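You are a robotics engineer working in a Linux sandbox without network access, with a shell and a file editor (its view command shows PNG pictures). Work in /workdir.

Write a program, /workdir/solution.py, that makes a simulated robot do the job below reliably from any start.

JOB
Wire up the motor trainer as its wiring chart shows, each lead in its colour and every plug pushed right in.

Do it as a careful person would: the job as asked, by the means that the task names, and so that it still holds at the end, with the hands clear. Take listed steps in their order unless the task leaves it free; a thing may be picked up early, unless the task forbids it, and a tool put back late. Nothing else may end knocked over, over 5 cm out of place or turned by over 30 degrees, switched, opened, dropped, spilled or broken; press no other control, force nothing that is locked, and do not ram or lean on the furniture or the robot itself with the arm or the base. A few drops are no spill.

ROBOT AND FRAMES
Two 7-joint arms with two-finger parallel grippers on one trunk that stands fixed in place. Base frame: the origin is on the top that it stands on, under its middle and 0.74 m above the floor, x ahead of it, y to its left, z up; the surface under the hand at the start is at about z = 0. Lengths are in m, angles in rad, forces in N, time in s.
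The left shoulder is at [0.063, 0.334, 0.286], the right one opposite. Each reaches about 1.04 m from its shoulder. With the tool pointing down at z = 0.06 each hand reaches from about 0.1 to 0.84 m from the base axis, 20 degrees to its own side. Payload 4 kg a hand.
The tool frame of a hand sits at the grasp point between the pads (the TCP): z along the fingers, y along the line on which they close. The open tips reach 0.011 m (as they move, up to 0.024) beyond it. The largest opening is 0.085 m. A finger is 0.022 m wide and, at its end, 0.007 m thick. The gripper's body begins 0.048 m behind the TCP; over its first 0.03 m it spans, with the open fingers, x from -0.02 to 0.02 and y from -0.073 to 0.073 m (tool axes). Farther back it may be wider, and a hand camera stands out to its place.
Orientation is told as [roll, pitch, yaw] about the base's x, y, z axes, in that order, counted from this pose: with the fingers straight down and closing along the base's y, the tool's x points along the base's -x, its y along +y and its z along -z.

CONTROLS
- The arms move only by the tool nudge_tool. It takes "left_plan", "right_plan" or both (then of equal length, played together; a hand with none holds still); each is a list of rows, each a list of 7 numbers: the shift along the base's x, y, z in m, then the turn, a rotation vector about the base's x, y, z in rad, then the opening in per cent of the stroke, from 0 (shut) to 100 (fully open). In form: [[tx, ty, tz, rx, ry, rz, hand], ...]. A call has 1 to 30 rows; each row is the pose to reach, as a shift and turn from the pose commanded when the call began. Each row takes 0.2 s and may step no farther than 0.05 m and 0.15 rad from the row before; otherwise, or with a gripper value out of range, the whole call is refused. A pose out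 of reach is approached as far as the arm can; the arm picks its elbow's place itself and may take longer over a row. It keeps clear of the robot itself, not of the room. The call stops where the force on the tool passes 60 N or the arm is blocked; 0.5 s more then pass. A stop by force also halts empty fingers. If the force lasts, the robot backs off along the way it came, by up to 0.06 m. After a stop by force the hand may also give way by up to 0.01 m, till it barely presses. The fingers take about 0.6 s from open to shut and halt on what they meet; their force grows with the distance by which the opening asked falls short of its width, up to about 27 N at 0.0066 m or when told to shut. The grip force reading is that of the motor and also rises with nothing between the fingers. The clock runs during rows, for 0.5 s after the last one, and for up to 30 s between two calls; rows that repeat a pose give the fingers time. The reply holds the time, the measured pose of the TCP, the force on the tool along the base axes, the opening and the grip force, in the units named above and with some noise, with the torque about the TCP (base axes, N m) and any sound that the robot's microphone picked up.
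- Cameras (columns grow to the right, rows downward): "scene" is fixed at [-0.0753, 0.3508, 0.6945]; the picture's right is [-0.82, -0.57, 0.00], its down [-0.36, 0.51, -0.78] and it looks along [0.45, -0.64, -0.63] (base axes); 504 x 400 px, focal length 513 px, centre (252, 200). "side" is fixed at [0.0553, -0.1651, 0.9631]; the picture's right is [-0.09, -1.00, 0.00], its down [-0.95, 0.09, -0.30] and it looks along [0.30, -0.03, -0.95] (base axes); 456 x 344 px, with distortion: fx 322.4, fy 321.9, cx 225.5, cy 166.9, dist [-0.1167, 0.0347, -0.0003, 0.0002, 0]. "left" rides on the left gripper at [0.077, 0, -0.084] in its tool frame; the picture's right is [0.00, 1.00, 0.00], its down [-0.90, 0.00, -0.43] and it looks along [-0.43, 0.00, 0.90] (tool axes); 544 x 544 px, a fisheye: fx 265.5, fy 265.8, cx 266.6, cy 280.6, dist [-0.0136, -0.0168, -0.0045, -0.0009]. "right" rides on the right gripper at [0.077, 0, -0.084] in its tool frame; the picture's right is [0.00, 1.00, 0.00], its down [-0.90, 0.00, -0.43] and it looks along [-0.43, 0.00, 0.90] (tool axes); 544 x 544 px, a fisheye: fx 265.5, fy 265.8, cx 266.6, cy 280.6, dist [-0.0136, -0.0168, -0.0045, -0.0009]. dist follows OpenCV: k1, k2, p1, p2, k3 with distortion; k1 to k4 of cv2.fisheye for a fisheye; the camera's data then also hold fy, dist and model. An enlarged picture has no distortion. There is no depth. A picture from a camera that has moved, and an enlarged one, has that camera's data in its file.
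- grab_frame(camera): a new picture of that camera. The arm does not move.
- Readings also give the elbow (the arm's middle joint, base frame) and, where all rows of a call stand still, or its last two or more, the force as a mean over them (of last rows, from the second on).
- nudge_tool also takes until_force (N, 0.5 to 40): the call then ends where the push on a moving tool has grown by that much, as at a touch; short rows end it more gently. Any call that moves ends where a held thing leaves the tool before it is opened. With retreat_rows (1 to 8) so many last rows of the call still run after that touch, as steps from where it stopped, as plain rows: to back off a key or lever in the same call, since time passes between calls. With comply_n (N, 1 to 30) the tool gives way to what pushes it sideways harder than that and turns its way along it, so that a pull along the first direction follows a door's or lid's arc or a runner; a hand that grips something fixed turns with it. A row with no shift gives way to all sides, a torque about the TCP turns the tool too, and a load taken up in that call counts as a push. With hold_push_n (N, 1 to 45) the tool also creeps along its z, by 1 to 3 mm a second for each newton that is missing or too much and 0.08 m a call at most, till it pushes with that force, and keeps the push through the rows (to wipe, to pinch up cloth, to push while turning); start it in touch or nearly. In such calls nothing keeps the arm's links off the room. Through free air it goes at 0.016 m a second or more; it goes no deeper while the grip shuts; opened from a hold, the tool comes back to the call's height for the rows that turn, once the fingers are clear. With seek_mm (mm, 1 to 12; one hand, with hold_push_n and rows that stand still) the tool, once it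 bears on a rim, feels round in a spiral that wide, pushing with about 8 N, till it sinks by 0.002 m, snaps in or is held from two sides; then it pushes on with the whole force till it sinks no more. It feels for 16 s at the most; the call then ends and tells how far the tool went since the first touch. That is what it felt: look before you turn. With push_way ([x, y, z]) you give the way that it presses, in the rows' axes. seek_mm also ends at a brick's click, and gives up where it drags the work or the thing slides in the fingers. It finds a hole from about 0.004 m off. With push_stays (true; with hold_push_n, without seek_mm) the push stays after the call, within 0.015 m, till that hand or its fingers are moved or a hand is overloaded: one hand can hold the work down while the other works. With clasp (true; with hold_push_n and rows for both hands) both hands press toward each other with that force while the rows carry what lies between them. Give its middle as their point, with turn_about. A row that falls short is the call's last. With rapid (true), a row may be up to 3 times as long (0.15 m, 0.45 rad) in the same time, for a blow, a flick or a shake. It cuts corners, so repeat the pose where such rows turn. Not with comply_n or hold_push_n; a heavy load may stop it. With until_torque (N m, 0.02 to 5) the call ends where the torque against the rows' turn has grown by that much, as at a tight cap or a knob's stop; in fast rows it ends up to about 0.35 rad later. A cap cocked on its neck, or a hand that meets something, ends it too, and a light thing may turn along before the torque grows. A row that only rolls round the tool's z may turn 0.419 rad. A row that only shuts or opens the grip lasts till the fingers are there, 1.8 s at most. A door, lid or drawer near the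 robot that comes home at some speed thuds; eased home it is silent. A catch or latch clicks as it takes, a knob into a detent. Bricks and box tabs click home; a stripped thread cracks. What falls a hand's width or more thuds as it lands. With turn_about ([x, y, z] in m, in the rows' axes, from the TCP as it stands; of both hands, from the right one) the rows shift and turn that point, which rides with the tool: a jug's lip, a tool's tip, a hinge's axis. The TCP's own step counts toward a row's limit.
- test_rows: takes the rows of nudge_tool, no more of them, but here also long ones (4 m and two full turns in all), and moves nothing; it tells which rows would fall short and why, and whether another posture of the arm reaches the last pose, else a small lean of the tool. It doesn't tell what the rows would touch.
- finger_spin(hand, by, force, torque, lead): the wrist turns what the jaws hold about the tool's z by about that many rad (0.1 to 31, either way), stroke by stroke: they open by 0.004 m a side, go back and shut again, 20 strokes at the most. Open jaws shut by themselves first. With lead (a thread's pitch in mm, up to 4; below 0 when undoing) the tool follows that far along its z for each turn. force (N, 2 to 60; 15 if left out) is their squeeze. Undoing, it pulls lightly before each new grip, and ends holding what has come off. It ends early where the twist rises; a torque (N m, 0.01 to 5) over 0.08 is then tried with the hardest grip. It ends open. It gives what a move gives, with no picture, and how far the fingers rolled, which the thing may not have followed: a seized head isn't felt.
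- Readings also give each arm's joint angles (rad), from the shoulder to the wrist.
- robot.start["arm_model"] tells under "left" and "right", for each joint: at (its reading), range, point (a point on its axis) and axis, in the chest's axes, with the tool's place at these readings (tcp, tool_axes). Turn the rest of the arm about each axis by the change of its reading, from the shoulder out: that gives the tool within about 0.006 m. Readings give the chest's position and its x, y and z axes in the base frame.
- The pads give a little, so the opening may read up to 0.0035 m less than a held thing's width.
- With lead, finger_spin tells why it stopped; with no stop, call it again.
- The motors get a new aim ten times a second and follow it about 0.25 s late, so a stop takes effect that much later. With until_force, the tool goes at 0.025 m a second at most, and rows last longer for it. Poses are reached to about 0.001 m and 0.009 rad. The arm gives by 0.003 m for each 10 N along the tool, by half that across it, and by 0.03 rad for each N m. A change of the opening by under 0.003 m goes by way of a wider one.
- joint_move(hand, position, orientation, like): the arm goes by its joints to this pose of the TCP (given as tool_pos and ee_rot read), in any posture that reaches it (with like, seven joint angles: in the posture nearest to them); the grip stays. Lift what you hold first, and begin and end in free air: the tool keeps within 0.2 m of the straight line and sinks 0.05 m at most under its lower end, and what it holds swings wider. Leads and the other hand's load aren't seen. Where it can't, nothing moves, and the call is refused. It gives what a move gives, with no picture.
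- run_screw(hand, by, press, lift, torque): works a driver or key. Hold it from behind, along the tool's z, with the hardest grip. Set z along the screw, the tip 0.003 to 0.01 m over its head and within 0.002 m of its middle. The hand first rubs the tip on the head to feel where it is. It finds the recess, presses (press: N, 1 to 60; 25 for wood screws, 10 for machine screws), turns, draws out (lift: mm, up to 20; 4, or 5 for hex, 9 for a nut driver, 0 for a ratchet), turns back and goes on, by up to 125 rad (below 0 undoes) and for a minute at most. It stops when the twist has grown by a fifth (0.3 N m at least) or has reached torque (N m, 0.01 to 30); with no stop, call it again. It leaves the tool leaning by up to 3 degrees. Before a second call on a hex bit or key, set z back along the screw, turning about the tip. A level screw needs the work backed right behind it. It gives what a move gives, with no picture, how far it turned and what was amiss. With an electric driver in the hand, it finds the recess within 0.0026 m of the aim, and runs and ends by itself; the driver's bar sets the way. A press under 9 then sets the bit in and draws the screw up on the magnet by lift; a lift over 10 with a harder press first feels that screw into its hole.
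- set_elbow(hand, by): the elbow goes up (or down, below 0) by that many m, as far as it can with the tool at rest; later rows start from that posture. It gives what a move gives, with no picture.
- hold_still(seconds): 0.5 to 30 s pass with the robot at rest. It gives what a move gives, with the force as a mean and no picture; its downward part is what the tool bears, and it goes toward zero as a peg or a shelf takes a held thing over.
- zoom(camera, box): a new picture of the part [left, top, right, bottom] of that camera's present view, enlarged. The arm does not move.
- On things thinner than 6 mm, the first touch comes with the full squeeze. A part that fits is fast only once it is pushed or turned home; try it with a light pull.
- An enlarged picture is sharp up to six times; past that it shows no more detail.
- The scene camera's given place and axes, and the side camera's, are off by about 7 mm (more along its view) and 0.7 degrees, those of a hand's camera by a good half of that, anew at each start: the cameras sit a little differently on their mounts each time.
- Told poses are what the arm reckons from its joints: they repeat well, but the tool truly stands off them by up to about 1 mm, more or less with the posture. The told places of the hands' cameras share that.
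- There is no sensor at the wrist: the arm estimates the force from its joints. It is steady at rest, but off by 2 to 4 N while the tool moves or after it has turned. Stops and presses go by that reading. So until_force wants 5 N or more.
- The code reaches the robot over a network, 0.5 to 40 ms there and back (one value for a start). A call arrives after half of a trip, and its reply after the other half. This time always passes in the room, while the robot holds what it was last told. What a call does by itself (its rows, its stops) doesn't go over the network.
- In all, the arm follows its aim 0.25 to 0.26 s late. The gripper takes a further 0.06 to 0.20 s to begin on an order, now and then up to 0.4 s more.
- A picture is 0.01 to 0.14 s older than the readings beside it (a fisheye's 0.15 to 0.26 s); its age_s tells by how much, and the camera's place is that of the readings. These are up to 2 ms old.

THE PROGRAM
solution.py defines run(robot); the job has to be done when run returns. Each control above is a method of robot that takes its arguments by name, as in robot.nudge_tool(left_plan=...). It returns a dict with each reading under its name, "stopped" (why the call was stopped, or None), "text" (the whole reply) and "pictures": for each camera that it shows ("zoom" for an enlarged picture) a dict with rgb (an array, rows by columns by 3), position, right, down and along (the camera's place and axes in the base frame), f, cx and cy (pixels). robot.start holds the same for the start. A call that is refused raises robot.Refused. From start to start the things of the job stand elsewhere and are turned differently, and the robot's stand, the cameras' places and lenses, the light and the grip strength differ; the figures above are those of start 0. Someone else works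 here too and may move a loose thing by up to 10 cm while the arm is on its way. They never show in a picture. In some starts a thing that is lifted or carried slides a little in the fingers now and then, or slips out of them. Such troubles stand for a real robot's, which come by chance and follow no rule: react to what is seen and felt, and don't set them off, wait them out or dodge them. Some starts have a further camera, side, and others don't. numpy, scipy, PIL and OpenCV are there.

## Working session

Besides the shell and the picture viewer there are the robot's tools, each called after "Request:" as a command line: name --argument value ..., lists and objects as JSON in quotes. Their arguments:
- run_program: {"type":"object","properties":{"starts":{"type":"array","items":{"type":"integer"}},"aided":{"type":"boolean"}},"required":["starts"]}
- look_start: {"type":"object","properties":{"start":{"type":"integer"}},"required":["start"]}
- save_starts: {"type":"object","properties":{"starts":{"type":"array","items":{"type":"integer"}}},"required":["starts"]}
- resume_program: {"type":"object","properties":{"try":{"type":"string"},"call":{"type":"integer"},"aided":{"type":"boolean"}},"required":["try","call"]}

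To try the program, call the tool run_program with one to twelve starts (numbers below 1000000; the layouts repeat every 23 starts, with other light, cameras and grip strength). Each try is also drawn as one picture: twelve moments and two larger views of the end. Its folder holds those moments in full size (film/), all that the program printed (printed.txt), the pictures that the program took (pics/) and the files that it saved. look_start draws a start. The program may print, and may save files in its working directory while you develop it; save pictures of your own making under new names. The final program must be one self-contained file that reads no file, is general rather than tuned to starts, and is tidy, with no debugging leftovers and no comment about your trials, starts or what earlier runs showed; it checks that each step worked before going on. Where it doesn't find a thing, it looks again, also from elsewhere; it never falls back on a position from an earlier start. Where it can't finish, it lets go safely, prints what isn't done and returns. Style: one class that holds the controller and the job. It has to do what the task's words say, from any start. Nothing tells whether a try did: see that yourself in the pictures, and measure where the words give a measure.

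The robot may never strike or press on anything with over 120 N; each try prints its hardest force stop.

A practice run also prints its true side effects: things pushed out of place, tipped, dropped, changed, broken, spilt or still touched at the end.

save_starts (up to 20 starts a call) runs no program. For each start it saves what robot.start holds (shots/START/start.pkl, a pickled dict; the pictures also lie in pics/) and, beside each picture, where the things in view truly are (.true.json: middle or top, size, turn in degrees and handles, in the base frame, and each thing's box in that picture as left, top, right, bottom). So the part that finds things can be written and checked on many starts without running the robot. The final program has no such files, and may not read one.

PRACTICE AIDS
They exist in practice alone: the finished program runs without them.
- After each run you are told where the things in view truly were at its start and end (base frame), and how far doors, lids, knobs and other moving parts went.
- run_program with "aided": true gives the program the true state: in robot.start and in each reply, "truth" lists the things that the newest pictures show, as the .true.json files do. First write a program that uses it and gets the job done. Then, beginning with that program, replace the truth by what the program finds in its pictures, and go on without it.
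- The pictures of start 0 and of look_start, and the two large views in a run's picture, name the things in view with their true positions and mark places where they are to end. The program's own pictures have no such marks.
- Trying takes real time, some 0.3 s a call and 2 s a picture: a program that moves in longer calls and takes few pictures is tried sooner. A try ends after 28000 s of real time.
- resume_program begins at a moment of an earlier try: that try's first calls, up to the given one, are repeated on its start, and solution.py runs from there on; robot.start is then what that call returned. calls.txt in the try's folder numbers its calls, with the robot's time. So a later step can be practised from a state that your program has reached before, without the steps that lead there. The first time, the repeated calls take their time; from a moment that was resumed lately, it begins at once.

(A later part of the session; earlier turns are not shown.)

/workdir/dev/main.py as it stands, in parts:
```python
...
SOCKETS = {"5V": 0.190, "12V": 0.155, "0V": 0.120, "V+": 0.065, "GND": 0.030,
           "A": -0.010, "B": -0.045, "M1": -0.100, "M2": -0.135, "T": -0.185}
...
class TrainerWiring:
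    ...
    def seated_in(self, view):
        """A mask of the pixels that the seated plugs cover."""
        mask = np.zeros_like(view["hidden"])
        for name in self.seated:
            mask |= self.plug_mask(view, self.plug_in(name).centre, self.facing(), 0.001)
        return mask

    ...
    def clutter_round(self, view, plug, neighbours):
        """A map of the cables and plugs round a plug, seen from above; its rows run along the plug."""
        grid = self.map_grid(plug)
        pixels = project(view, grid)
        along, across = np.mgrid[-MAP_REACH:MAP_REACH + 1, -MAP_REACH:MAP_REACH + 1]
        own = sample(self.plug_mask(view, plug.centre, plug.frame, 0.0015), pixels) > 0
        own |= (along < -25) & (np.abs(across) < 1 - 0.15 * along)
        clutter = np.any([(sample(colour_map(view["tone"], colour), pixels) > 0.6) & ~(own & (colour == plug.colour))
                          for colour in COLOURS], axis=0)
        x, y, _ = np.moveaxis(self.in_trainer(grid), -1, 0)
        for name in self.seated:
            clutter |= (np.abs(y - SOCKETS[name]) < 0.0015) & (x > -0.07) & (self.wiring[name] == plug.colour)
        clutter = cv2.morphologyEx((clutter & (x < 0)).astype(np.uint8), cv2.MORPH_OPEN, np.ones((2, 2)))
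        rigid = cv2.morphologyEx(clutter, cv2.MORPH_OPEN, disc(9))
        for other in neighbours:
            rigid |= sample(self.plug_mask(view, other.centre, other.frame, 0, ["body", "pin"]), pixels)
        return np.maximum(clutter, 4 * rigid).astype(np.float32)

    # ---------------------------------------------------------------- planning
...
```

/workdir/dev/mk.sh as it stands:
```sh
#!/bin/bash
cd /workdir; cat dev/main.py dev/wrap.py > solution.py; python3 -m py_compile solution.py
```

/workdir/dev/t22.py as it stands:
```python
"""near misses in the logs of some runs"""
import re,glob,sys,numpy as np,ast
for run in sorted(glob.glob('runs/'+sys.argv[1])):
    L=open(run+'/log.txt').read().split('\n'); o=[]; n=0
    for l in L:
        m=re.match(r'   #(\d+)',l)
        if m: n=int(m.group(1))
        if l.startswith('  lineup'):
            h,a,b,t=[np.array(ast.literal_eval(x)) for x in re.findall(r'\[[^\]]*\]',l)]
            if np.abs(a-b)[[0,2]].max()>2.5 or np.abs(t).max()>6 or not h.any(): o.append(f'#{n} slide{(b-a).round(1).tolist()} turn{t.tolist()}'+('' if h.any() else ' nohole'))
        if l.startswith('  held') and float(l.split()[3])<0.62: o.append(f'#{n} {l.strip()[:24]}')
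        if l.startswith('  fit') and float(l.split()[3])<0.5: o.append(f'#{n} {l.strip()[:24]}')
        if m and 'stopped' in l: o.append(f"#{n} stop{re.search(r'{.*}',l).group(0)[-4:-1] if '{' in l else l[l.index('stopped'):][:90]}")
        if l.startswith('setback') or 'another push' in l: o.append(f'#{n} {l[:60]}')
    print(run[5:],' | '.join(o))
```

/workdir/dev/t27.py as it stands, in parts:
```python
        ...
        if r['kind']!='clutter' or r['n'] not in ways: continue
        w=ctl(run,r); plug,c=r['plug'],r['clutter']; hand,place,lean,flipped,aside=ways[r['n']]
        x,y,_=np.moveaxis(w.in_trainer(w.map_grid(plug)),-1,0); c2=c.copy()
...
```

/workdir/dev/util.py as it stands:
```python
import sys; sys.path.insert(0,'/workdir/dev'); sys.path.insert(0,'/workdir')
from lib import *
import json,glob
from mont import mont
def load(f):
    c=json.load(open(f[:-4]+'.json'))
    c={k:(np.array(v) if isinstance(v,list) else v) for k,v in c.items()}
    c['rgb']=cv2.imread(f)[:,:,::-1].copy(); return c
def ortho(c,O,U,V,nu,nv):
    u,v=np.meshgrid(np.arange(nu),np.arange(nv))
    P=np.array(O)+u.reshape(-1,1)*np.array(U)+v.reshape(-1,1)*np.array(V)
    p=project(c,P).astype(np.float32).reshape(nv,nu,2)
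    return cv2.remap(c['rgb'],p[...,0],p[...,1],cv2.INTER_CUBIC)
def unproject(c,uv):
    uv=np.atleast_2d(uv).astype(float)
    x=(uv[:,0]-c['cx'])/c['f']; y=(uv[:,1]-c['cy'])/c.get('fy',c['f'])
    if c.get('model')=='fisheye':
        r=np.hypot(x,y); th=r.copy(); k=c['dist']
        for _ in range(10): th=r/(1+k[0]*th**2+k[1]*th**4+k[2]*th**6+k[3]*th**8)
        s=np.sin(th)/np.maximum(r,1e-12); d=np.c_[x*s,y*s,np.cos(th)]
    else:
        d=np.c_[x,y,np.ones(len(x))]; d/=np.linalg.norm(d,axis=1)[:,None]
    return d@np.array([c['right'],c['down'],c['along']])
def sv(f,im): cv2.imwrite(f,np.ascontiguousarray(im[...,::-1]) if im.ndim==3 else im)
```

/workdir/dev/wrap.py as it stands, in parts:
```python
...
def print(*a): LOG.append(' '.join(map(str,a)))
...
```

```bash
cd /workdir; sed -i "s/plug,c=r\['plug'\],r\['clutter'\]/plug,c=M.Plug(*r['plug']),r['clutter']/" dev/t27.py; python dev/t27.py '021_*' '022_*' '023_*' '025_*'
```

```text
0 021302082 #125 bla[-80, 142] (8, 0, x, 0, 4)->(8, 0, x, 4, 0)
0 023274988 #125 bla[-80, 141] (6, 0, x, 4, 0)->(6, 0, x, 0, 4)
0 025226688 #125 bla[-80, 141] (8, 0, x, 0, 4)->(8, 0, x, 4, 0)
5 02315967 #250 bla[-79, 153] (0, 0, x, 0, 0)->(20, 0, x, 0, 0)
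7 021438364 #174 bla[-72, 174] (12, 0, x, 0, 0)->(14, 0, x, 0, 0)
7 02288212 #174 bla[-71, 174] (10, 0, x, 0, 0)->(14, 0, x, 0, 0)
7 025269820 #174 bla[-72, 174] (12, 0, x, 0, 0)->(14, 0, x, 0, 0)
12 023298529 #266 bla[-48, 162] (0, 5, x, 0, 8)->(0, 16, x, 4, 12)
13 023684861 #173 blu[-82, 3] (0, 0, x, 0, 0)->(0, 0, x, 0, -4) | #197 yel[-89, -115] (36, 0, x, 0, 0)->(0, -5, x, 0, 0) | #226 yel[-89, -115] (20, 0, x, 0, 0)->(12, 0, x, 0, 0)
13 025473261 #173 blu[-82, 2] (0, 0, x, 0, 0)->(0, 0, x, -4, 0) | #197 yel[-89, -115] (36, 0, x, 0, 0)->(0, -5, x, 0, 0) | #245 yel[-89, -115] (34, 0, x, 0, 0)->(0, -5, x, 0, 0)
```

```bash
cd /workdir; cp dev/main.py dev/main_025.py; python - <<'E'
s=open('dev/main.py').read()
a='''        for name in self.seated:
            clutter |= (np.abs(y - SOCKETS[name]) < 0.0015) & (x > -0.07) & (self.wiring[name] == plug.colour)
'''
assert s.count(a)==1; s=s.replace(a,'')
a='''        return np.maximum(clutter, 4 * rigid).astype(np.float32)
'''
assert s.count(a)==1
s=s.replace(a,'''        for name in self.seated:                             # such a plug holds its cable's end stiffly in the air
            rigid |= (np.abs(y - SOCKETS[name]) < 0.002) & (x > -0.065) & (x < 0)
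'''+a)
open('dev/main.py','w').write(s)
import random,glob
random.seed(26); used={int(r.split('start')[1]) for r in glob.glob('runs/*_start*')}
out=[]
for lay in (13,13,13,12,12,5,5,0):
    while True:
        n=random.randrange(1000,43000)*23+lay
        if n not in used: out.append(n); break
print(out)
E
diff dev/main_025.py dev/main.py; bash dev/mk.sh
```

```text
[328614, 332248, 674856, 928545, 843008, 108542, 215745, 742371]
909,910d908
<         for name in self.seated:
<             clutter |= (np.abs(y - SOCKETS[name]) < 0.0015) & (x > -0.07) & (self.wiring[name] == plug.colour)
914a913,914
>         for name in self.seated:                             # such a plug holds its cable's end stiffly in the air
>             rigid |= (np.abs(y - SOCKETS[name]) < 0.002) & (x > -0.065) & (x < 0)
```

Request:
run_program --starts '[328614,332248,674856,928545,843008,108542,215745,742371]'

```text
start 328614: the program ran to its end; ended at 373 s after 251 calls; force stops 0; side effects: none; picture: runs/026_start328614/film.png
truly, at the start (base frame, m): black lead middle [0.188, 0.119, 0.003]; black plug middle [0.288, 0.129, 0.006], turned -100.0 degrees; black plug middle [0.279, 0.076, 0.006], turned -100.0 degrees; red lead middle [0.25, 0.041, 0.003]; red plug middle [0.349, 0.065, 0.006], turned -95.0 degrees; red plug middle [0.344, 0.011, 0.006], turned -95.0 degrees; blue lead middle [0.204, -0.106, 0.003]; blue plug middle [0.304, -0.098, 0.006], turned -101.0 degrees; blue plug middle [0.294, -0.151, 0.006], turned -101.0 degrees; yellow lead middle [0.209, -0.227, 0.003]; yellow plug middle [0.308, -0.21, 0.006], turned -96.0 degrees; yellow plug middle [0.302, -0.264, 0.006], turned -96.0 degrees; wiring chart middle [0.599, -0.086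, 0.133], turned -89.0 degrees; blue upper arm middle [0.298, 0.317, 0.131], turned to 43.0 degrees (shut 30.0, open 120.0); training arm turntable middle [0.325, 0.284, 0.079], turned to 40.0 degrees (shut -60.0, open 60.0)
truly, at the end (base frame, m): black lead middle [0.288, -0.02, 0.021]; black plug middle [0.382, 0.025, 0.036], turned -90.0 degrees; black plug middle [0.382, -0.065, 0.036], turned -90.0 degrees; red lead middle [0.288, 0.01, 0.02]; red plug middle [0.382, 0.06, 0.036], turned -90.0 degrees; red plug middle [0.382, -0.03, 0.036], turned -90.0 degrees; blue lead middle [0.287, -0.168, 0.021]; blue plug middle [0.382, -0.14, 0.036], turned -90.0 degrees; blue plug middle [0.382, -0.195, 0.036], turned -90.0 degrees; yellow lead middle [0.291, -0.167, 0.019]; yellow plug middle [0.382, -0.105, 0.036], turned -90.0 degrees; yellow plug middle [0.382, -0.23, 0.036], turned -90.0 degrees
truly, parts that move: blue upper arm turns from 30 (shut) to 120 (open) degrees: 43 at the start, 43 to 43 on the way, 43 at the end; training arm turntable turns from -60 (shut) to 60 (open) degrees: 40 at the start, 40 to 40 on the way, 40 at the end; green forearm turns from -105 (shut) to 20 (open) degrees: -96 at the start, -96 to -96 on the way, -96 at the end; orange claw turns from -80 (shut) to 80 (open) degrees: 45 at the start, 45 to 45 on the way, 45 at the end
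all eight plugs are in | seeks 0 pops 0 refused 0 leant 0

start 332248: the program ran to its end; ended at 374 s after 253 calls; force stops 0; side effects: none; picture: runs/026_start332248/film.png
truly, at the start (base frame, m): black lead middle [0.188, 0.119, 0.003]; black plug middle [0.288, 0.129, 0.006], turned -100.0 degrees; black plug middle [0.279, 0.076, 0.006], turned -100.0 degrees; red lead middle [0.25, 0.041, 0.003]; red plug middle [0.349, 0.065, 0.006], turned -95.0 degrees; red plug middle [0.344, 0.011, 0.006], turned -95.0 degrees; blue lead middle [0.204, -0.106, 0.003]; blue plug middle [0.304, -0.098, 0.006], turned -101.0 degrees; blue plug middle [0.294, -0.151, 0.006], turned -101.0 degrees; yellow lead middle [0.209, -0.227, 0.003]; yellow plug middle [0.308, -0.21, 0.006], turned -96.0 degrees; yellow plug middle [0.302, -0.264, 0.006], turned -96.0 degrees; wiring chart middle [0.599, -0.086, 0.133], turned -89.0 degrees; training arm turntable middle [0.325, 0.284, 0.079], turned to 40.0 degrees (shut -60.0, open 60.0); blue upper arm middle [0.298, 0.317, 0.131], turned to 43.0 degrees (shut 30.0, open 120.0); green forearm middle [0.267, 0.354, 0.163], turned to -96.0 degrees (shut -105.0, open 20.0)
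truly, at the end (base frame, m): black lead middle [0.288, -0.02, 0.021]; black plug middle [0.382, 0.025, 0.036], turned -90.0 degrees; black plug middle [0.382, -0.065, 0.036], turned -90.0 degrees; red lead middle [0.288, 0.01, 0.02]; red plug middle [0.382, 0.06, 0.036], turned -90.0 degrees; red plug middle [0.382, -0.03, 0.036], turned -90.0 degrees; blue lead middle [0.287, -0.167, 0.021]; blue plug middle [0.382, -0.14, 0.036], turned -91.0 degrees; blue plug middle [0.382, -0.195, 0.036], turned -90.0 degrees; yellow lead middle [0.291, -0.167, 0.02]; yellow plug middle [0.382, -0.105, 0.036], turned -90.0 degrees; yellow plug middle [0.382, -0.23, 0.036], turned -90.0 degrees
truly, parts that move: training arm turntable turns from -60 (shut) to 60 (open) degrees: 40 at the start, 40 to 40 on the way, 40 at the end; blue upper arm turns from 30 (shut) to 120 (open) degrees: 43 at the start, 43 to 43 on the way, 43 at the end; green forearm turns from -105 (shut) to 20 (open) degrees: -96 at the start, -96 to -96 on the way, -96 at the end
all eight plugs are in | seeks 0 pops 0 refused 0 leant 0

start 674856: the program ran to its end; ended at 372 s after 251 calls; force stops 0; side effects: none; picture: runs/026_start674856/film.png
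truly, at the start (base frame, m): black lead middle [0.188, 0.119, 0.003]; black plug middle [0.288, 0.129, 0.006], turned -100.0 degrees; black plug middle [0.279, 0.076, 0.006], turned -100.0 degrees; red lead middle [0.25, 0.041, 0.003]; red plug middle [0.349, 0.065, 0.006], turned -95.0 degrees; red plug middle [0.344, 0.012, 0.006], turned -95.0 degrees; blue lead middle [0.204, -0.106, 0.003]; blue plug middle [0.304, -0.098, 0.006], turned -101.0 degrees; blue plug middle [0.294, -0.151, 0.006], turned -101.0 degrees; yellow lead middle [0.209, -0.227, 0.003]; yellow plug middle [0.308, -0.21, 0.006], turned -96.0 degrees; yellow plug middle [0.302, -0.264, 0.006], turned -96.0 degrees; wiring chart middle [0.599, -0.086, 0.133], turned -89.0 degrees; blue upper arm middle [0.298, 0.318, 0.131], turned to 43.0 degrees (shut 30.0, open 120.0); training arm turntable middle [0.325, 0.284, 0.079], turned to 40.0 degrees (shut -60.0, open 60.0); green forearm middle [0.267, 0.354, 0.163], turned to -96.0 degrees (shut -105.0, open 20.0)
truly, at the end (base frame, m): black lead middle [0.288, -0.02, 0.021]; black plug middle [0.382, 0.025, 0.036], turned -90.0 degrees; black plug middle [0.382, -0.065, 0.036], turned -90.0 degrees; red lead middle [0.288, 0.01, 0.02]; red plug middle [0.382, 0.06, 0.036], turned -90.0 degrees; red plug middle [0.382, -0.03, 0.036], turned -90.0 degrees; blue lead middle [0.287, -0.168, 0.021]; blue plug middle [0.382, -0.14, 0.036], turned -90.0 degrees; blue plug middle [0.382, -0.195, 0.036], turned -90.0 degrees; yellow lead middle [0.291, -0.167, 0.019]; yellow plug middle [0.382, -0.105, 0.036], turned -90.0 degrees; yellow plug middle [0.382, -0.23, 0.036], turned -90.0 degrees
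truly, parts that move: blue upper arm turns from 30 (shut) to 120 (open) degrees: 43 at the start, 43 to 43 on the way, 43 at the end; training arm turntable turns from -60 (shut) to 60 (open) degrees: 40 at the start, 40 to 40 on the way, 40 at the end; green forearm turns from -105 (shut) to 20 (open) degrees: -96 at the start, -96 to -96 on the way, -96 at the end; orange claw turns from -80 (shut) to 80 (open) degrees: 45 at the start, 45 to 45 on the way, 45 at the end
all eight plugs are in | seeks 0 pops 0 refused 0 leant 0

start 928545: the program ran to its end; ended at 372 s after 249 calls; force stops 0; side effects: none; picture: runs/026_start928545/film.png
truly, at the start (base frame, m): black lead middle [0.251, 0.04, 0.003]; black plug middle [0.318, 0.115, 0.006], turned -57.0 degrees; black plug middle [0.347, 0.069, 0.006], turned -57.0 degrees; red lead middle [0.203, -0.014, 0.004]; red plug middle [0.298, 0.018, 0.006], turned -86.0 degrees; red plug middle [0.301, -0.036, 0.006], turned -87.0 degrees; blue lead middle [0.223, -0.085, 0.003]; blue plug middle [0.323, -0.094, 0.006], turned -111.0 degrees; blue plug middle [0.303, -0.145, 0.006], turned -111.0 degrees; yellow lead middle [0.19, -0.288, 0.003]; yellow plug middle [0.28, -0.244, 0.006], turned -79.0 degrees; yellow plug middle [0.29, -0.297, 0.006], turned -79.0 degrees; wiring chart middle [0.599, -0.099, 0.133], turned -90.0 degrees; training arm turntable middle [0.325, 0.284, 0.079], turned to 40.0 degrees (shut -60.0, open 60.0); blue upper arm middle [0.298, 0.317, 0.131], turned to 43.0 degrees (shut 30.0, open 120.0)
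truly, at the end (base frame, m): black lead middle [0.288, -0.02, 0.021]; black plug middle [0.382, 0.025, 0.036], turned -90.0 degrees; black plug middle [0.382, -0.065, 0.036], turned -90.0 degrees; red lead middle [0.288, 0.015, 0.019]; red plug middle [0.382, 0.06, 0.036], turned -90.0 degrees; red plug middle [0.382, -0.03, 0.036], turned -90.0 degrees; blue lead middle [0.287, -0.168, 0.019]; blue plug middle [0.382, -0.14, 0.036], turned -90.0 degrees; blue plug middle [0.382, -0.195, 0.036], turned -90.0 degrees; yellow lead middle [0.29, -0.168, 0.023]; yellow plug middle [0.382, -0.105, 0.036], turned -90.0 degrees; yellow plug middle [0.382, -0.23, 0.036], turned -90.0 degrees
truly, parts that move: training arm turntable turns from -60 (shut) to 60 (open) degrees: 40 at the start, 40 to 40 on the way, 40 at the end; blue upper arm turns from 30 (shut) to 120 (open) degrees: 43 at the start, 43 to 43 on the way, 43 at the end; green forearm turns from -105 (shut) to 20 (open) degrees: -96 at the start, -96 to -96 on the way, -96 at the end
all eight plugs are in | seeks 0 pops 0 refused 0 leant 0

start 843008: the program ran to its end; ended at 377 s after 249 calls; force stops 0; side effects: none; picture: runs/026_start843008/film.png
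truly, at the start (base frame, m): black lead middle [0.251, 0.04, 0.003]; black plug middle [0.318, 0.115, 0.006], turned -57.0 degrees; black plug middle [0.347, 0.069, 0.006], turned -57.0 degrees; red lead middle [0.203, -0.014, 0.004]; red plug middle [0.298, 0.018, 0.006], turned -86.0 degrees; red plug middle [0.301, -0.036, 0.006], turned -87.0 degrees; blue lead middle [0.223, -0.085, 0.003]; blue plug middle [0.323, -0.094, 0.006], turned -111.0 degrees; blue plug middle [0.303, -0.145, 0.006], turned -111.0 degrees; yellow lead middle [0.19, -0.288, 0.003]; yellow plug middle [0.28, -0.244, 0.006], turned -79.0 degrees; yellow plug middle [0.29, -0.297, 0.006], turned -79.0 degrees; wiring chart middle [0.599, -0.099, 0.133], turned -90.0 degrees; blue upper arm middle [0.298, 0.317, 0.131], turned to 43.0 degrees (shut 30.0, open 120.0); training arm turntable middle [0.325, 0.284, 0.079], turned to 40.0 degrees (shut -60.0, open 60.0); green forearm middle [0.267, 0.354, 0.163], turned to -96.0 degrees (shut -105.0, open 20.0)
truly, at the end (base frame, m): black lead middle [0.288, -0.021, 0.021]; black plug middle [0.382, 0.025, 0.036], turned -90.0 degrees; black plug middle [0.382, -0.065, 0.036], turned -90.0 degrees; red lead middle [0.288, 0.015, 0.019]; red plug middle [0.382, 0.06, 0.036], turned -90.0 degrees; red plug middle [0.382, -0.03, 0.036], turned -90.0 degrees; blue lead middle [0.287, -0.168, 0.019]; blue plug middle [0.382, -0.14, 0.036], turned -90.0 degrees; blue plug middle [0.382, -0.195, 0.036], turned -90.0 degrees; yellow lead middle [0.29, -0.167, 0.022]; yellow plug middle [0.382, -0.105, 0.036], turned -90.0 degrees; yellow plug middle [0.382, -0.23, 0.036], turned -90.0 degrees
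truly, parts that move: blue upper arm turns from 30 (shut) to 120 (open) degrees: 43 at the start, 43 to 43 on the way, 43 at the end; training arm turntable turns from -60 (shut) to 60 (open) degrees: 40 at the start, 40 to 40 on the way, 40 at the end; green forearm turns from -105 (shut) to 20 (open) degrees: -96 at the start, -96 to -96 on the way, -96 at the end; orange claw turns from -80 (shut) to 80 (open) degrees: 45 at the start, 45 to 45 on the way, 45 at the end
all eight plugs are in | seeks 0 pops 0 refused 0 leant 0

start 108542: the program ran to its end; ended at 463 s after 329 calls; force stops 0; side effects: none; picture: runs/026_start108542/film.png
truly, at the start (base frame, m): black lead middle [0.25, 0.038, 0.003]; black plug middle [0.343, 0.076, 0.006], turned -83.0 degrees; black plug middle [0.349, 0.022, 0.006], turned -83.0 degrees; red lead middle [0.171, -0.056, 0.003]; red plug middle [0.265, -0.02, 0.006], turned -85.0 degrees; red plug middle [0.27, -0.074, 0.006], turned -85.0 degrees; blue lead middle [0.231, -0.177, 0.003]; blue plug middle [0.327, -0.148, 0.006], turned -88.0 degrees; blue plug middle [0.328, -0.202, 0.006], turned -88.0 degrees; yellow lead middle [0.167, -0.238, 0.003]; yellow plug middle [0.268, -0.239, 0.006], turned -106.0 degrees; yellow plug middle [0.253, -0.291, 0.006], turned -106.0 degrees; wiring chart middle [0.598, -0.056, 0.133], turned -89.0 degrees; training arm turntable middle [0.325, 0.284, 0.079], turned to 40.0 degrees (shut -60.0, open 60.0); blue upper arm middle [0.298, 0.317, 0.131], turned to 43.0 degrees (shut 30.0, open 120.0); green forearm middle [0.267, 0.354, 0.163], turned to -96.0 degrees (shut -105.0, open 20.0)
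truly, at the end (base frame, m): black lead middle [0.288, -0.02, 0.021]; black plug middle [0.382, 0.025, 0.036], turned -90.0 degrees; black plug middle [0.382, -0.065, 0.036], turned -90.0 degrees; red lead middle [0.294, 0.005, 0.017]; red plug middle [0.382, 0.06, 0.036], turned -90.0 degrees; red plug middle [0.382, -0.03, 0.036], turned -90.0 degrees; blue lead middle [0.287, -0.167, 0.02]; blue plug middle [0.382, -0.14, 0.036], turned -90.0 degrees; blue plug middle [0.382, -0.195, 0.036], turned -90.0 degrees; yellow lead middle [0.29, -0.167, 0.022]; yellow plug middle [0.382, -0.105, 0.036], turned -90.0 degrees; yellow plug middle [0.382, -0.23, 0.036], turned -90.0 degrees
truly, parts that move: training arm turntable turns from -60 (shut) to 60 (open) degrees: 40 at the start, 40 to 40 on the way, 40 at the end; blue upper arm turns from 30 (shut) to 120 (open) degrees: 43 at the start, 43 to 43 on the way, 43 at the end; green forearm turns from -105 (shut) to 20 (open) degrees: -96 at the start, -96 to -96 on the way, -96 at the end; orange claw turns from -80 (shut) to 80 (open) degrees: 45 at the start, 45 to 45 on the way, 45 at the end
setback: the black plug isn't seen as it should lie between the fingers
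the red plug in V+ gets another push
the black plug in GND gets another push
the yellow plug in M2 gets another push
all eight plugs are in | seeks 1 pops 0 refused 0 leant 0

start 215745: the program ran to its end; ended at 391 s after 270 calls; force stops 0; side effects: none; picture: runs/026_start215745/film.png
truly, at the start (base frame, m): black lead middle [0.25, 0.038, 0.003]; black plug middle [0.343, 0.076, 0.006], turned -83.0 degrees; black plug middle [0.349, 0.022, 0.006], turned -83.0 degrees; red lead middle [0.171, -0.056, 0.003]; red plug middle [0.265, -0.02, 0.006], turned -85.0 degrees; red plug middle [0.27, -0.074, 0.006], turned -85.0 degrees; blue lead middle [0.231, -0.177, 0.003]; blue plug middle [0.327, -0.148, 0.006], turned -88.0 degrees; blue plug middle [0.328, -0.202, 0.006], turned -88.0 degrees; yellow lead middle [0.167, -0.238, 0.003]; yellow plug middle [0.268, -0.239, 0.006], turned -106.0 degrees; yellow plug middle [0.253, -0.291, 0.006], turned -106.0 degrees; wiring chart middle [0.598, -0.056, 0.133], turned -89.0 degrees; blue upper arm middle [0.298, 0.317, 0.131], turned to 43.0 degrees (shut 30.0, open 120.0); training arm turntable middle [0.325, 0.284, 0.079], turned to 40.0 degrees (shut -60.0, open 60.0); green forearm middle [0.267, 0.354, 0.163], turned to -96.0 degrees (shut -105.0, open 20.0)
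truly, at the end (base frame, m): black lead middle [0.288, -0.02, 0.021]; black plug middle [0.382, 0.025, 0.036], turned -90.0 degrees; black plug middle [0.382, -0.065, 0.036], turned -90.0 degrees; red lead middle [0.292, 0.004, 0.018]; red plug middle [0.382, 0.06, 0.036], turned -91.0 degrees; red plug middle [0.382, -0.03, 0.036], turned -90.0 degrees; blue lead middle [0.287, -0.167, 0.019]; blue plug middle [0.382, -0.14, 0.036], turned -90.0 degrees; blue plug middle [0.382, -0.195, 0.036], turned -90.0 degrees; yellow lead middle [0.29, -0.167, 0.022]; yellow plug middle [0.382, -0.105, 0.036], turned -90.0 degrees; yellow plug middle [0.382, -0.23, 0.036], turned -90.0 degrees
truly, parts that move: blue upper arm turns from 30 (shut) to 120 (open) degrees: 43 at the start, 43 to 43 on the way, 43 at the end; training arm turntable turns from -60 (shut) to 60 (open) degrees: 40 at the start, 40 to 40 on the way, 40 at the end; green forearm turns from -105 (shut) to 20 (open) degrees: -96 at the start, -96 to -96 on the way, -96 at the end
setback: the black plug has moved
all eight plugs are in | seeks 0 pops 0 refused 0 leant 0

start 742371: the program ran to its end; ended at 354 s after 251 calls; force stops 0; side effects: none; picture: runs/026_start742371/film.png
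truly, at the start (base frame, m): black lead middle [0.266, 0.006, 0.003]; black plug middle [0.357, 0.05, 0.006], turned -80.0 degrees; black plug middle [0.366, -0.004, 0.006], turned -80.0 degrees; red lead middle [0.251, -0.13, 0.004]; red plug middle [0.327, -0.063, 0.006], turned -64.0 degrees; red plug middle [0.35, -0.113, 0.006], turned -65.0 degrees; blue lead middle [0.286, -0.188, 0.004]; blue plug middle [0.386, -0.175, 0.006], turned -97.0 degrees; blue plug middle [0.378, -0.229, 0.006], turned -100.0 degrees; yellow lead middle [0.292, -0.409, 0.003]; yellow plug middle [0.367, -0.341, 0.006], turned -63.0 degrees; yellow plug middle [0.391, -0.389, 0.006], turned -63.0 degrees; wiring chart middle [0.647, -0.145, 0.133], turned -90.0 degrees; blue upper arm middle [0.348, 0.267, 0.131], turned to 43.0 degrees (shut 30.0, open 120.0); training arm turntable middle [0.375, 0.234, 0.079], turned to 40.0 degrees (shut -60.0, open 60.0); green forearm middle [0.317, 0.304, 0.163], turned to -96.0 degrees (shut -105.0, open 20.0)
truly, at the end (base frame, m): black lead middle [0.337, -0.07, 0.023]; black plug middle [0.432, -0.025, 0.036], turned -90.0 degrees; black plug middle [0.432, -0.115, 0.036], turned -90.0 degrees; red lead middle [0.356, -0.072, 0.024]; red plug middle [0.432, 0.01, 0.036], turned -90.0 degrees; red plug middle [0.432, -0.08, 0.036], turned -90.0 degrees; blue lead middle [0.351, -0.183, 0.02]; blue plug middle [0.432, -0.19, 0.036], turned -90.0 degrees; blue plug middle [0.432, -0.245, 0.036], turned -90.0 degrees; yellow lead middle [0.34, -0.217, 0.022]; yellow plug middle [0.432, -0.155, 0.036], turned -90.0 degrees; yellow plug middle [0.432, -0.28, 0.036], turned -90.0 degrees
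truly, parts that move: blue upper arm turns from 30 (shut) to 120 (open) degrees: 43 at the start, 43 to 43 on the way, 43 at the end; training arm turntable turns from -60 (shut) to 60 (open) degrees: 40 at the start, 40 to 40 on the way, 40 at the end; green forearm turns from -105 (shut) to 20 (open) degrees: -96 at the start, -96 to -96 on the way, -96 at the end; orange claw turns from -80 (shut) to 80 (open) degrees: 45 at the start, 45 to 45 on the way, 45 at the end
all eight plugs are in | seeks 0 pops 0 refused 0 leant 0
```

```bash
cd /workdir; f(){ grep -v '^  found' $1 | grep -v 'grab_frame$' | sed -e "s/('q'.*])//" | cut -c1-135 | grep -v ' joint ' | grep -v 'zoom$' | grep -v '^  socket'; }
f runs/026_start108542/log.txt | grep -B17 -A4 '^setback' ; echo ----; f runs/026_start215745/log.txt | grep -B5 '^setback'; python dev/t22.py '026_*' | cut -c1-330 | grep -E '108542|215745'
```

```text
   #227 nudge r t=343.0 [0.3189, 0.075, 0.0417] [-0.002, -0.151, 0.619] F [0.8, 0.5, 0.1] w 0.0 {'until_force': 6}  
   #228 nudge r t=344.3 [0.3276, 0.0615, 0.0415] [0.0, -0.15, 0.619] F [-1.1, 1.2, 0.0] w 0.0 {'until_force': 7}  
   #229 nudge r t=345.6 [0.3264, 0.0625, 0.0418] [0.002, -0.15, 0.621] F [-4.3, 2.0, -0.2] w 0.02   
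   #230 nudge r t=347.1 [0.3272, 0.0648, 0.0337] [0.002, -0.154, 0.62] F [-3.0, 2.6, 1.3] w 0.0196 {'until_force': 6}  ["stopped in row
   #231 nudge r t=347.9 [0.3297, 0.0612, 0.0299] [0.002, -0.147, 0.614] F [-2.7, 0.8, 3.1] w 0.0196 {'until_force': 6}  
   #232 nudge r t=349.1 [0.3311, 0.0603, 0.0289] [0.004, -0.147, 0.614] F [-2.7, -1.4, 2.4] w 0.0121   
  exit [8.0, 8.0]
   #233 nudge r t=352.2 [0.3387, 0.0223, 0.0574] [0.0, -0.145, -0.002] F [2.1, -0.9, 0.8] w 0.0121   
   #234 nudge r t=353.3 [0.3387, 0.0222, 0.0579] [0.0, -0.143, -0.002] F [1.8, -1.1, 0.9] w 0.0121   
  held black score 0.81 
  lineup hole [-0.0, 0.1, 0.1] grip [-13.2, 0.0, 25.3] -> [-13.6, 0.9, 25.5] turn [-0.2, -0.7, -1.3]
   #236 nudge r t=354.3 [0.3467, 0.0224, 0.058] [0.0, -0.132, -0.025] F [2.6, -0.9, 0.8] w 0.0121   
   #237 nudge r t=356.1 [0.3498, 0.0218, 0.0578] [-0.005, -0.124, -0.017] F [-3.4, -0.2, 0.3] w 0.0121 {'until_force': 16}  ["stopped i
   #238 nudge r t=366.3 [0.3567, 0.015, 0.0532] [-0.011, -0.129, -0.026] F [-0.6, -0.5, 0.7] w 0.0 {'seek_mm': 4}  ['the right tool wen
   #239 nudge r t=367.8 [0.3366, 0.015, 0.0535] [-0.01, -0.131, -0.024] F [0.4, -1.3, -0.7] w 0.0   
   #240 nudge r t=369.1 [0.337, 0.0249, 0.0592] [-0.004, -0.134, -0.026] F [-0.1, 0.1, -0.4] w 0.0   
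  held black score 0.00 
setback: the black plug isn't seen as it should lie between the fingers
   #242 nudge r t=370.7 [0.337, 0.0248, 0.0589] [0.0, -0.138, -0.021] F [-0.1, -1.4, -0.2] w 0.02   
   #243 nudge r t=372.5 [0.3253, 0.0261, 0.1401] [0.0, -0.138, -0.021] F [-0.2, -0.7, 0.1] w 0.02   
   #245 nudge r t=376.0 [0.4314, -0.0015, 0.1673] [0.0, 0.002, 0.003] F [-0.5, 0.3, 0.5] w 0.02   
   #251 nudge r t=380.3 [0.431, -0.1662, 0.1671] [0.0, 0.0, 0.004] F [-0.3, -0.7, 0.3] w 0.02   
----
MOVE black [-70.0, 155.0] yaw -158 -> 0V hind 0.37 cost 0.98 ('right', -0.004, 0.0, False, None) 0.5s
   #220 nudge r t=334.4 [0.4017, 0.0577, 0.1657] [-0.004, -0.002, 0.002] F [-0.6, -1.6, -0.7] w 0.0204   
   #223 nudge r t=339.3 [0.3459, 0.1272, 0.1416] [-0.004, 0.0, 0.002] F [-0.2, -2.5, -1.1] w 0.0204   
  fit1 black score 0.78 [-51.7, 166.9, 4.0] 
  fit2 black score 0.29 [-63.9, 157.0, 11.3] 
setback: the black plug has moved
026_start108542 #230 stop: 6 | #237 stop 16 | #238 stop: 4 | #241 held black score 0.00 | #241 setback: the black plug isn't seen as it should lie between  | #255 the red plug in V+ gets another push | #263 the black plug in GND gets another push | #271 the yellow plug in M2 gets another push
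026_start215745 #224 fit2 black score 0.29 [- | #224 setback: the black plug has moved
```

```bash
cd /workdir; grep -E '^MOVE|^  WAY|^  fit' runs/026_start108542/log.txt | tail -12 | cut -c1-120; grep -E '#238 ' runs/026_start108542/log.txt | cut -c100-420; python dev/show.py 026_start108542 224 235 2>&1 | tail -3
```

```text
MOVE red [-71.0, 126.0] yaw 30 -> 12V hind 1.35 cost 0.06 ('left', -0.004, 0.0, False, None) 0.1s
  fit1 red score 1.00 [-73.3, 124.5, 7.7] 
  fit2 red score 0.98 [-73.4, 124.4, 8.0] 
  WAY 0.06 ('left', -0.004, 0.0, False, None) landing [0.0, 0.0]
MOVE black [-65.0, 158.0] yaw -157 -> 0V hind 0.38 cost 0.98 ('right', -0.004, 0.0, False, None) 0.7s
  fit1 black score 0.80 [-51.2, 166.9, 5.1] 
  fit2 black score 0.82 [-51.5, 166.8, 6.9] 
  WAY 2.69 ('right', -0.013, -0.15, False, None) landing [-0.0, 16.0]
MOVE black [-26.0, 119.0] yaw 15 -> 0V hind 0.30 cost 0.04 ('right', -0.004, 0.0, False, None) 0.1s
  fit1 black score 1.00 [-30.3, 115.9, 4.9] 
  fit2 black score 0.77 [-30.5, 115.9, 6.5] 
  WAY 0.02 ('right', -0.004, 0.0, False, None) landing [0.0, 0.0]
{'seek_mm': 4}  ['the right tool went since the first touch: [0.0068, -0.0072, -0.0047]', 'stopped in row 3 (right hand): the held thing left the tool; the commanded pose is now the measured one']
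```

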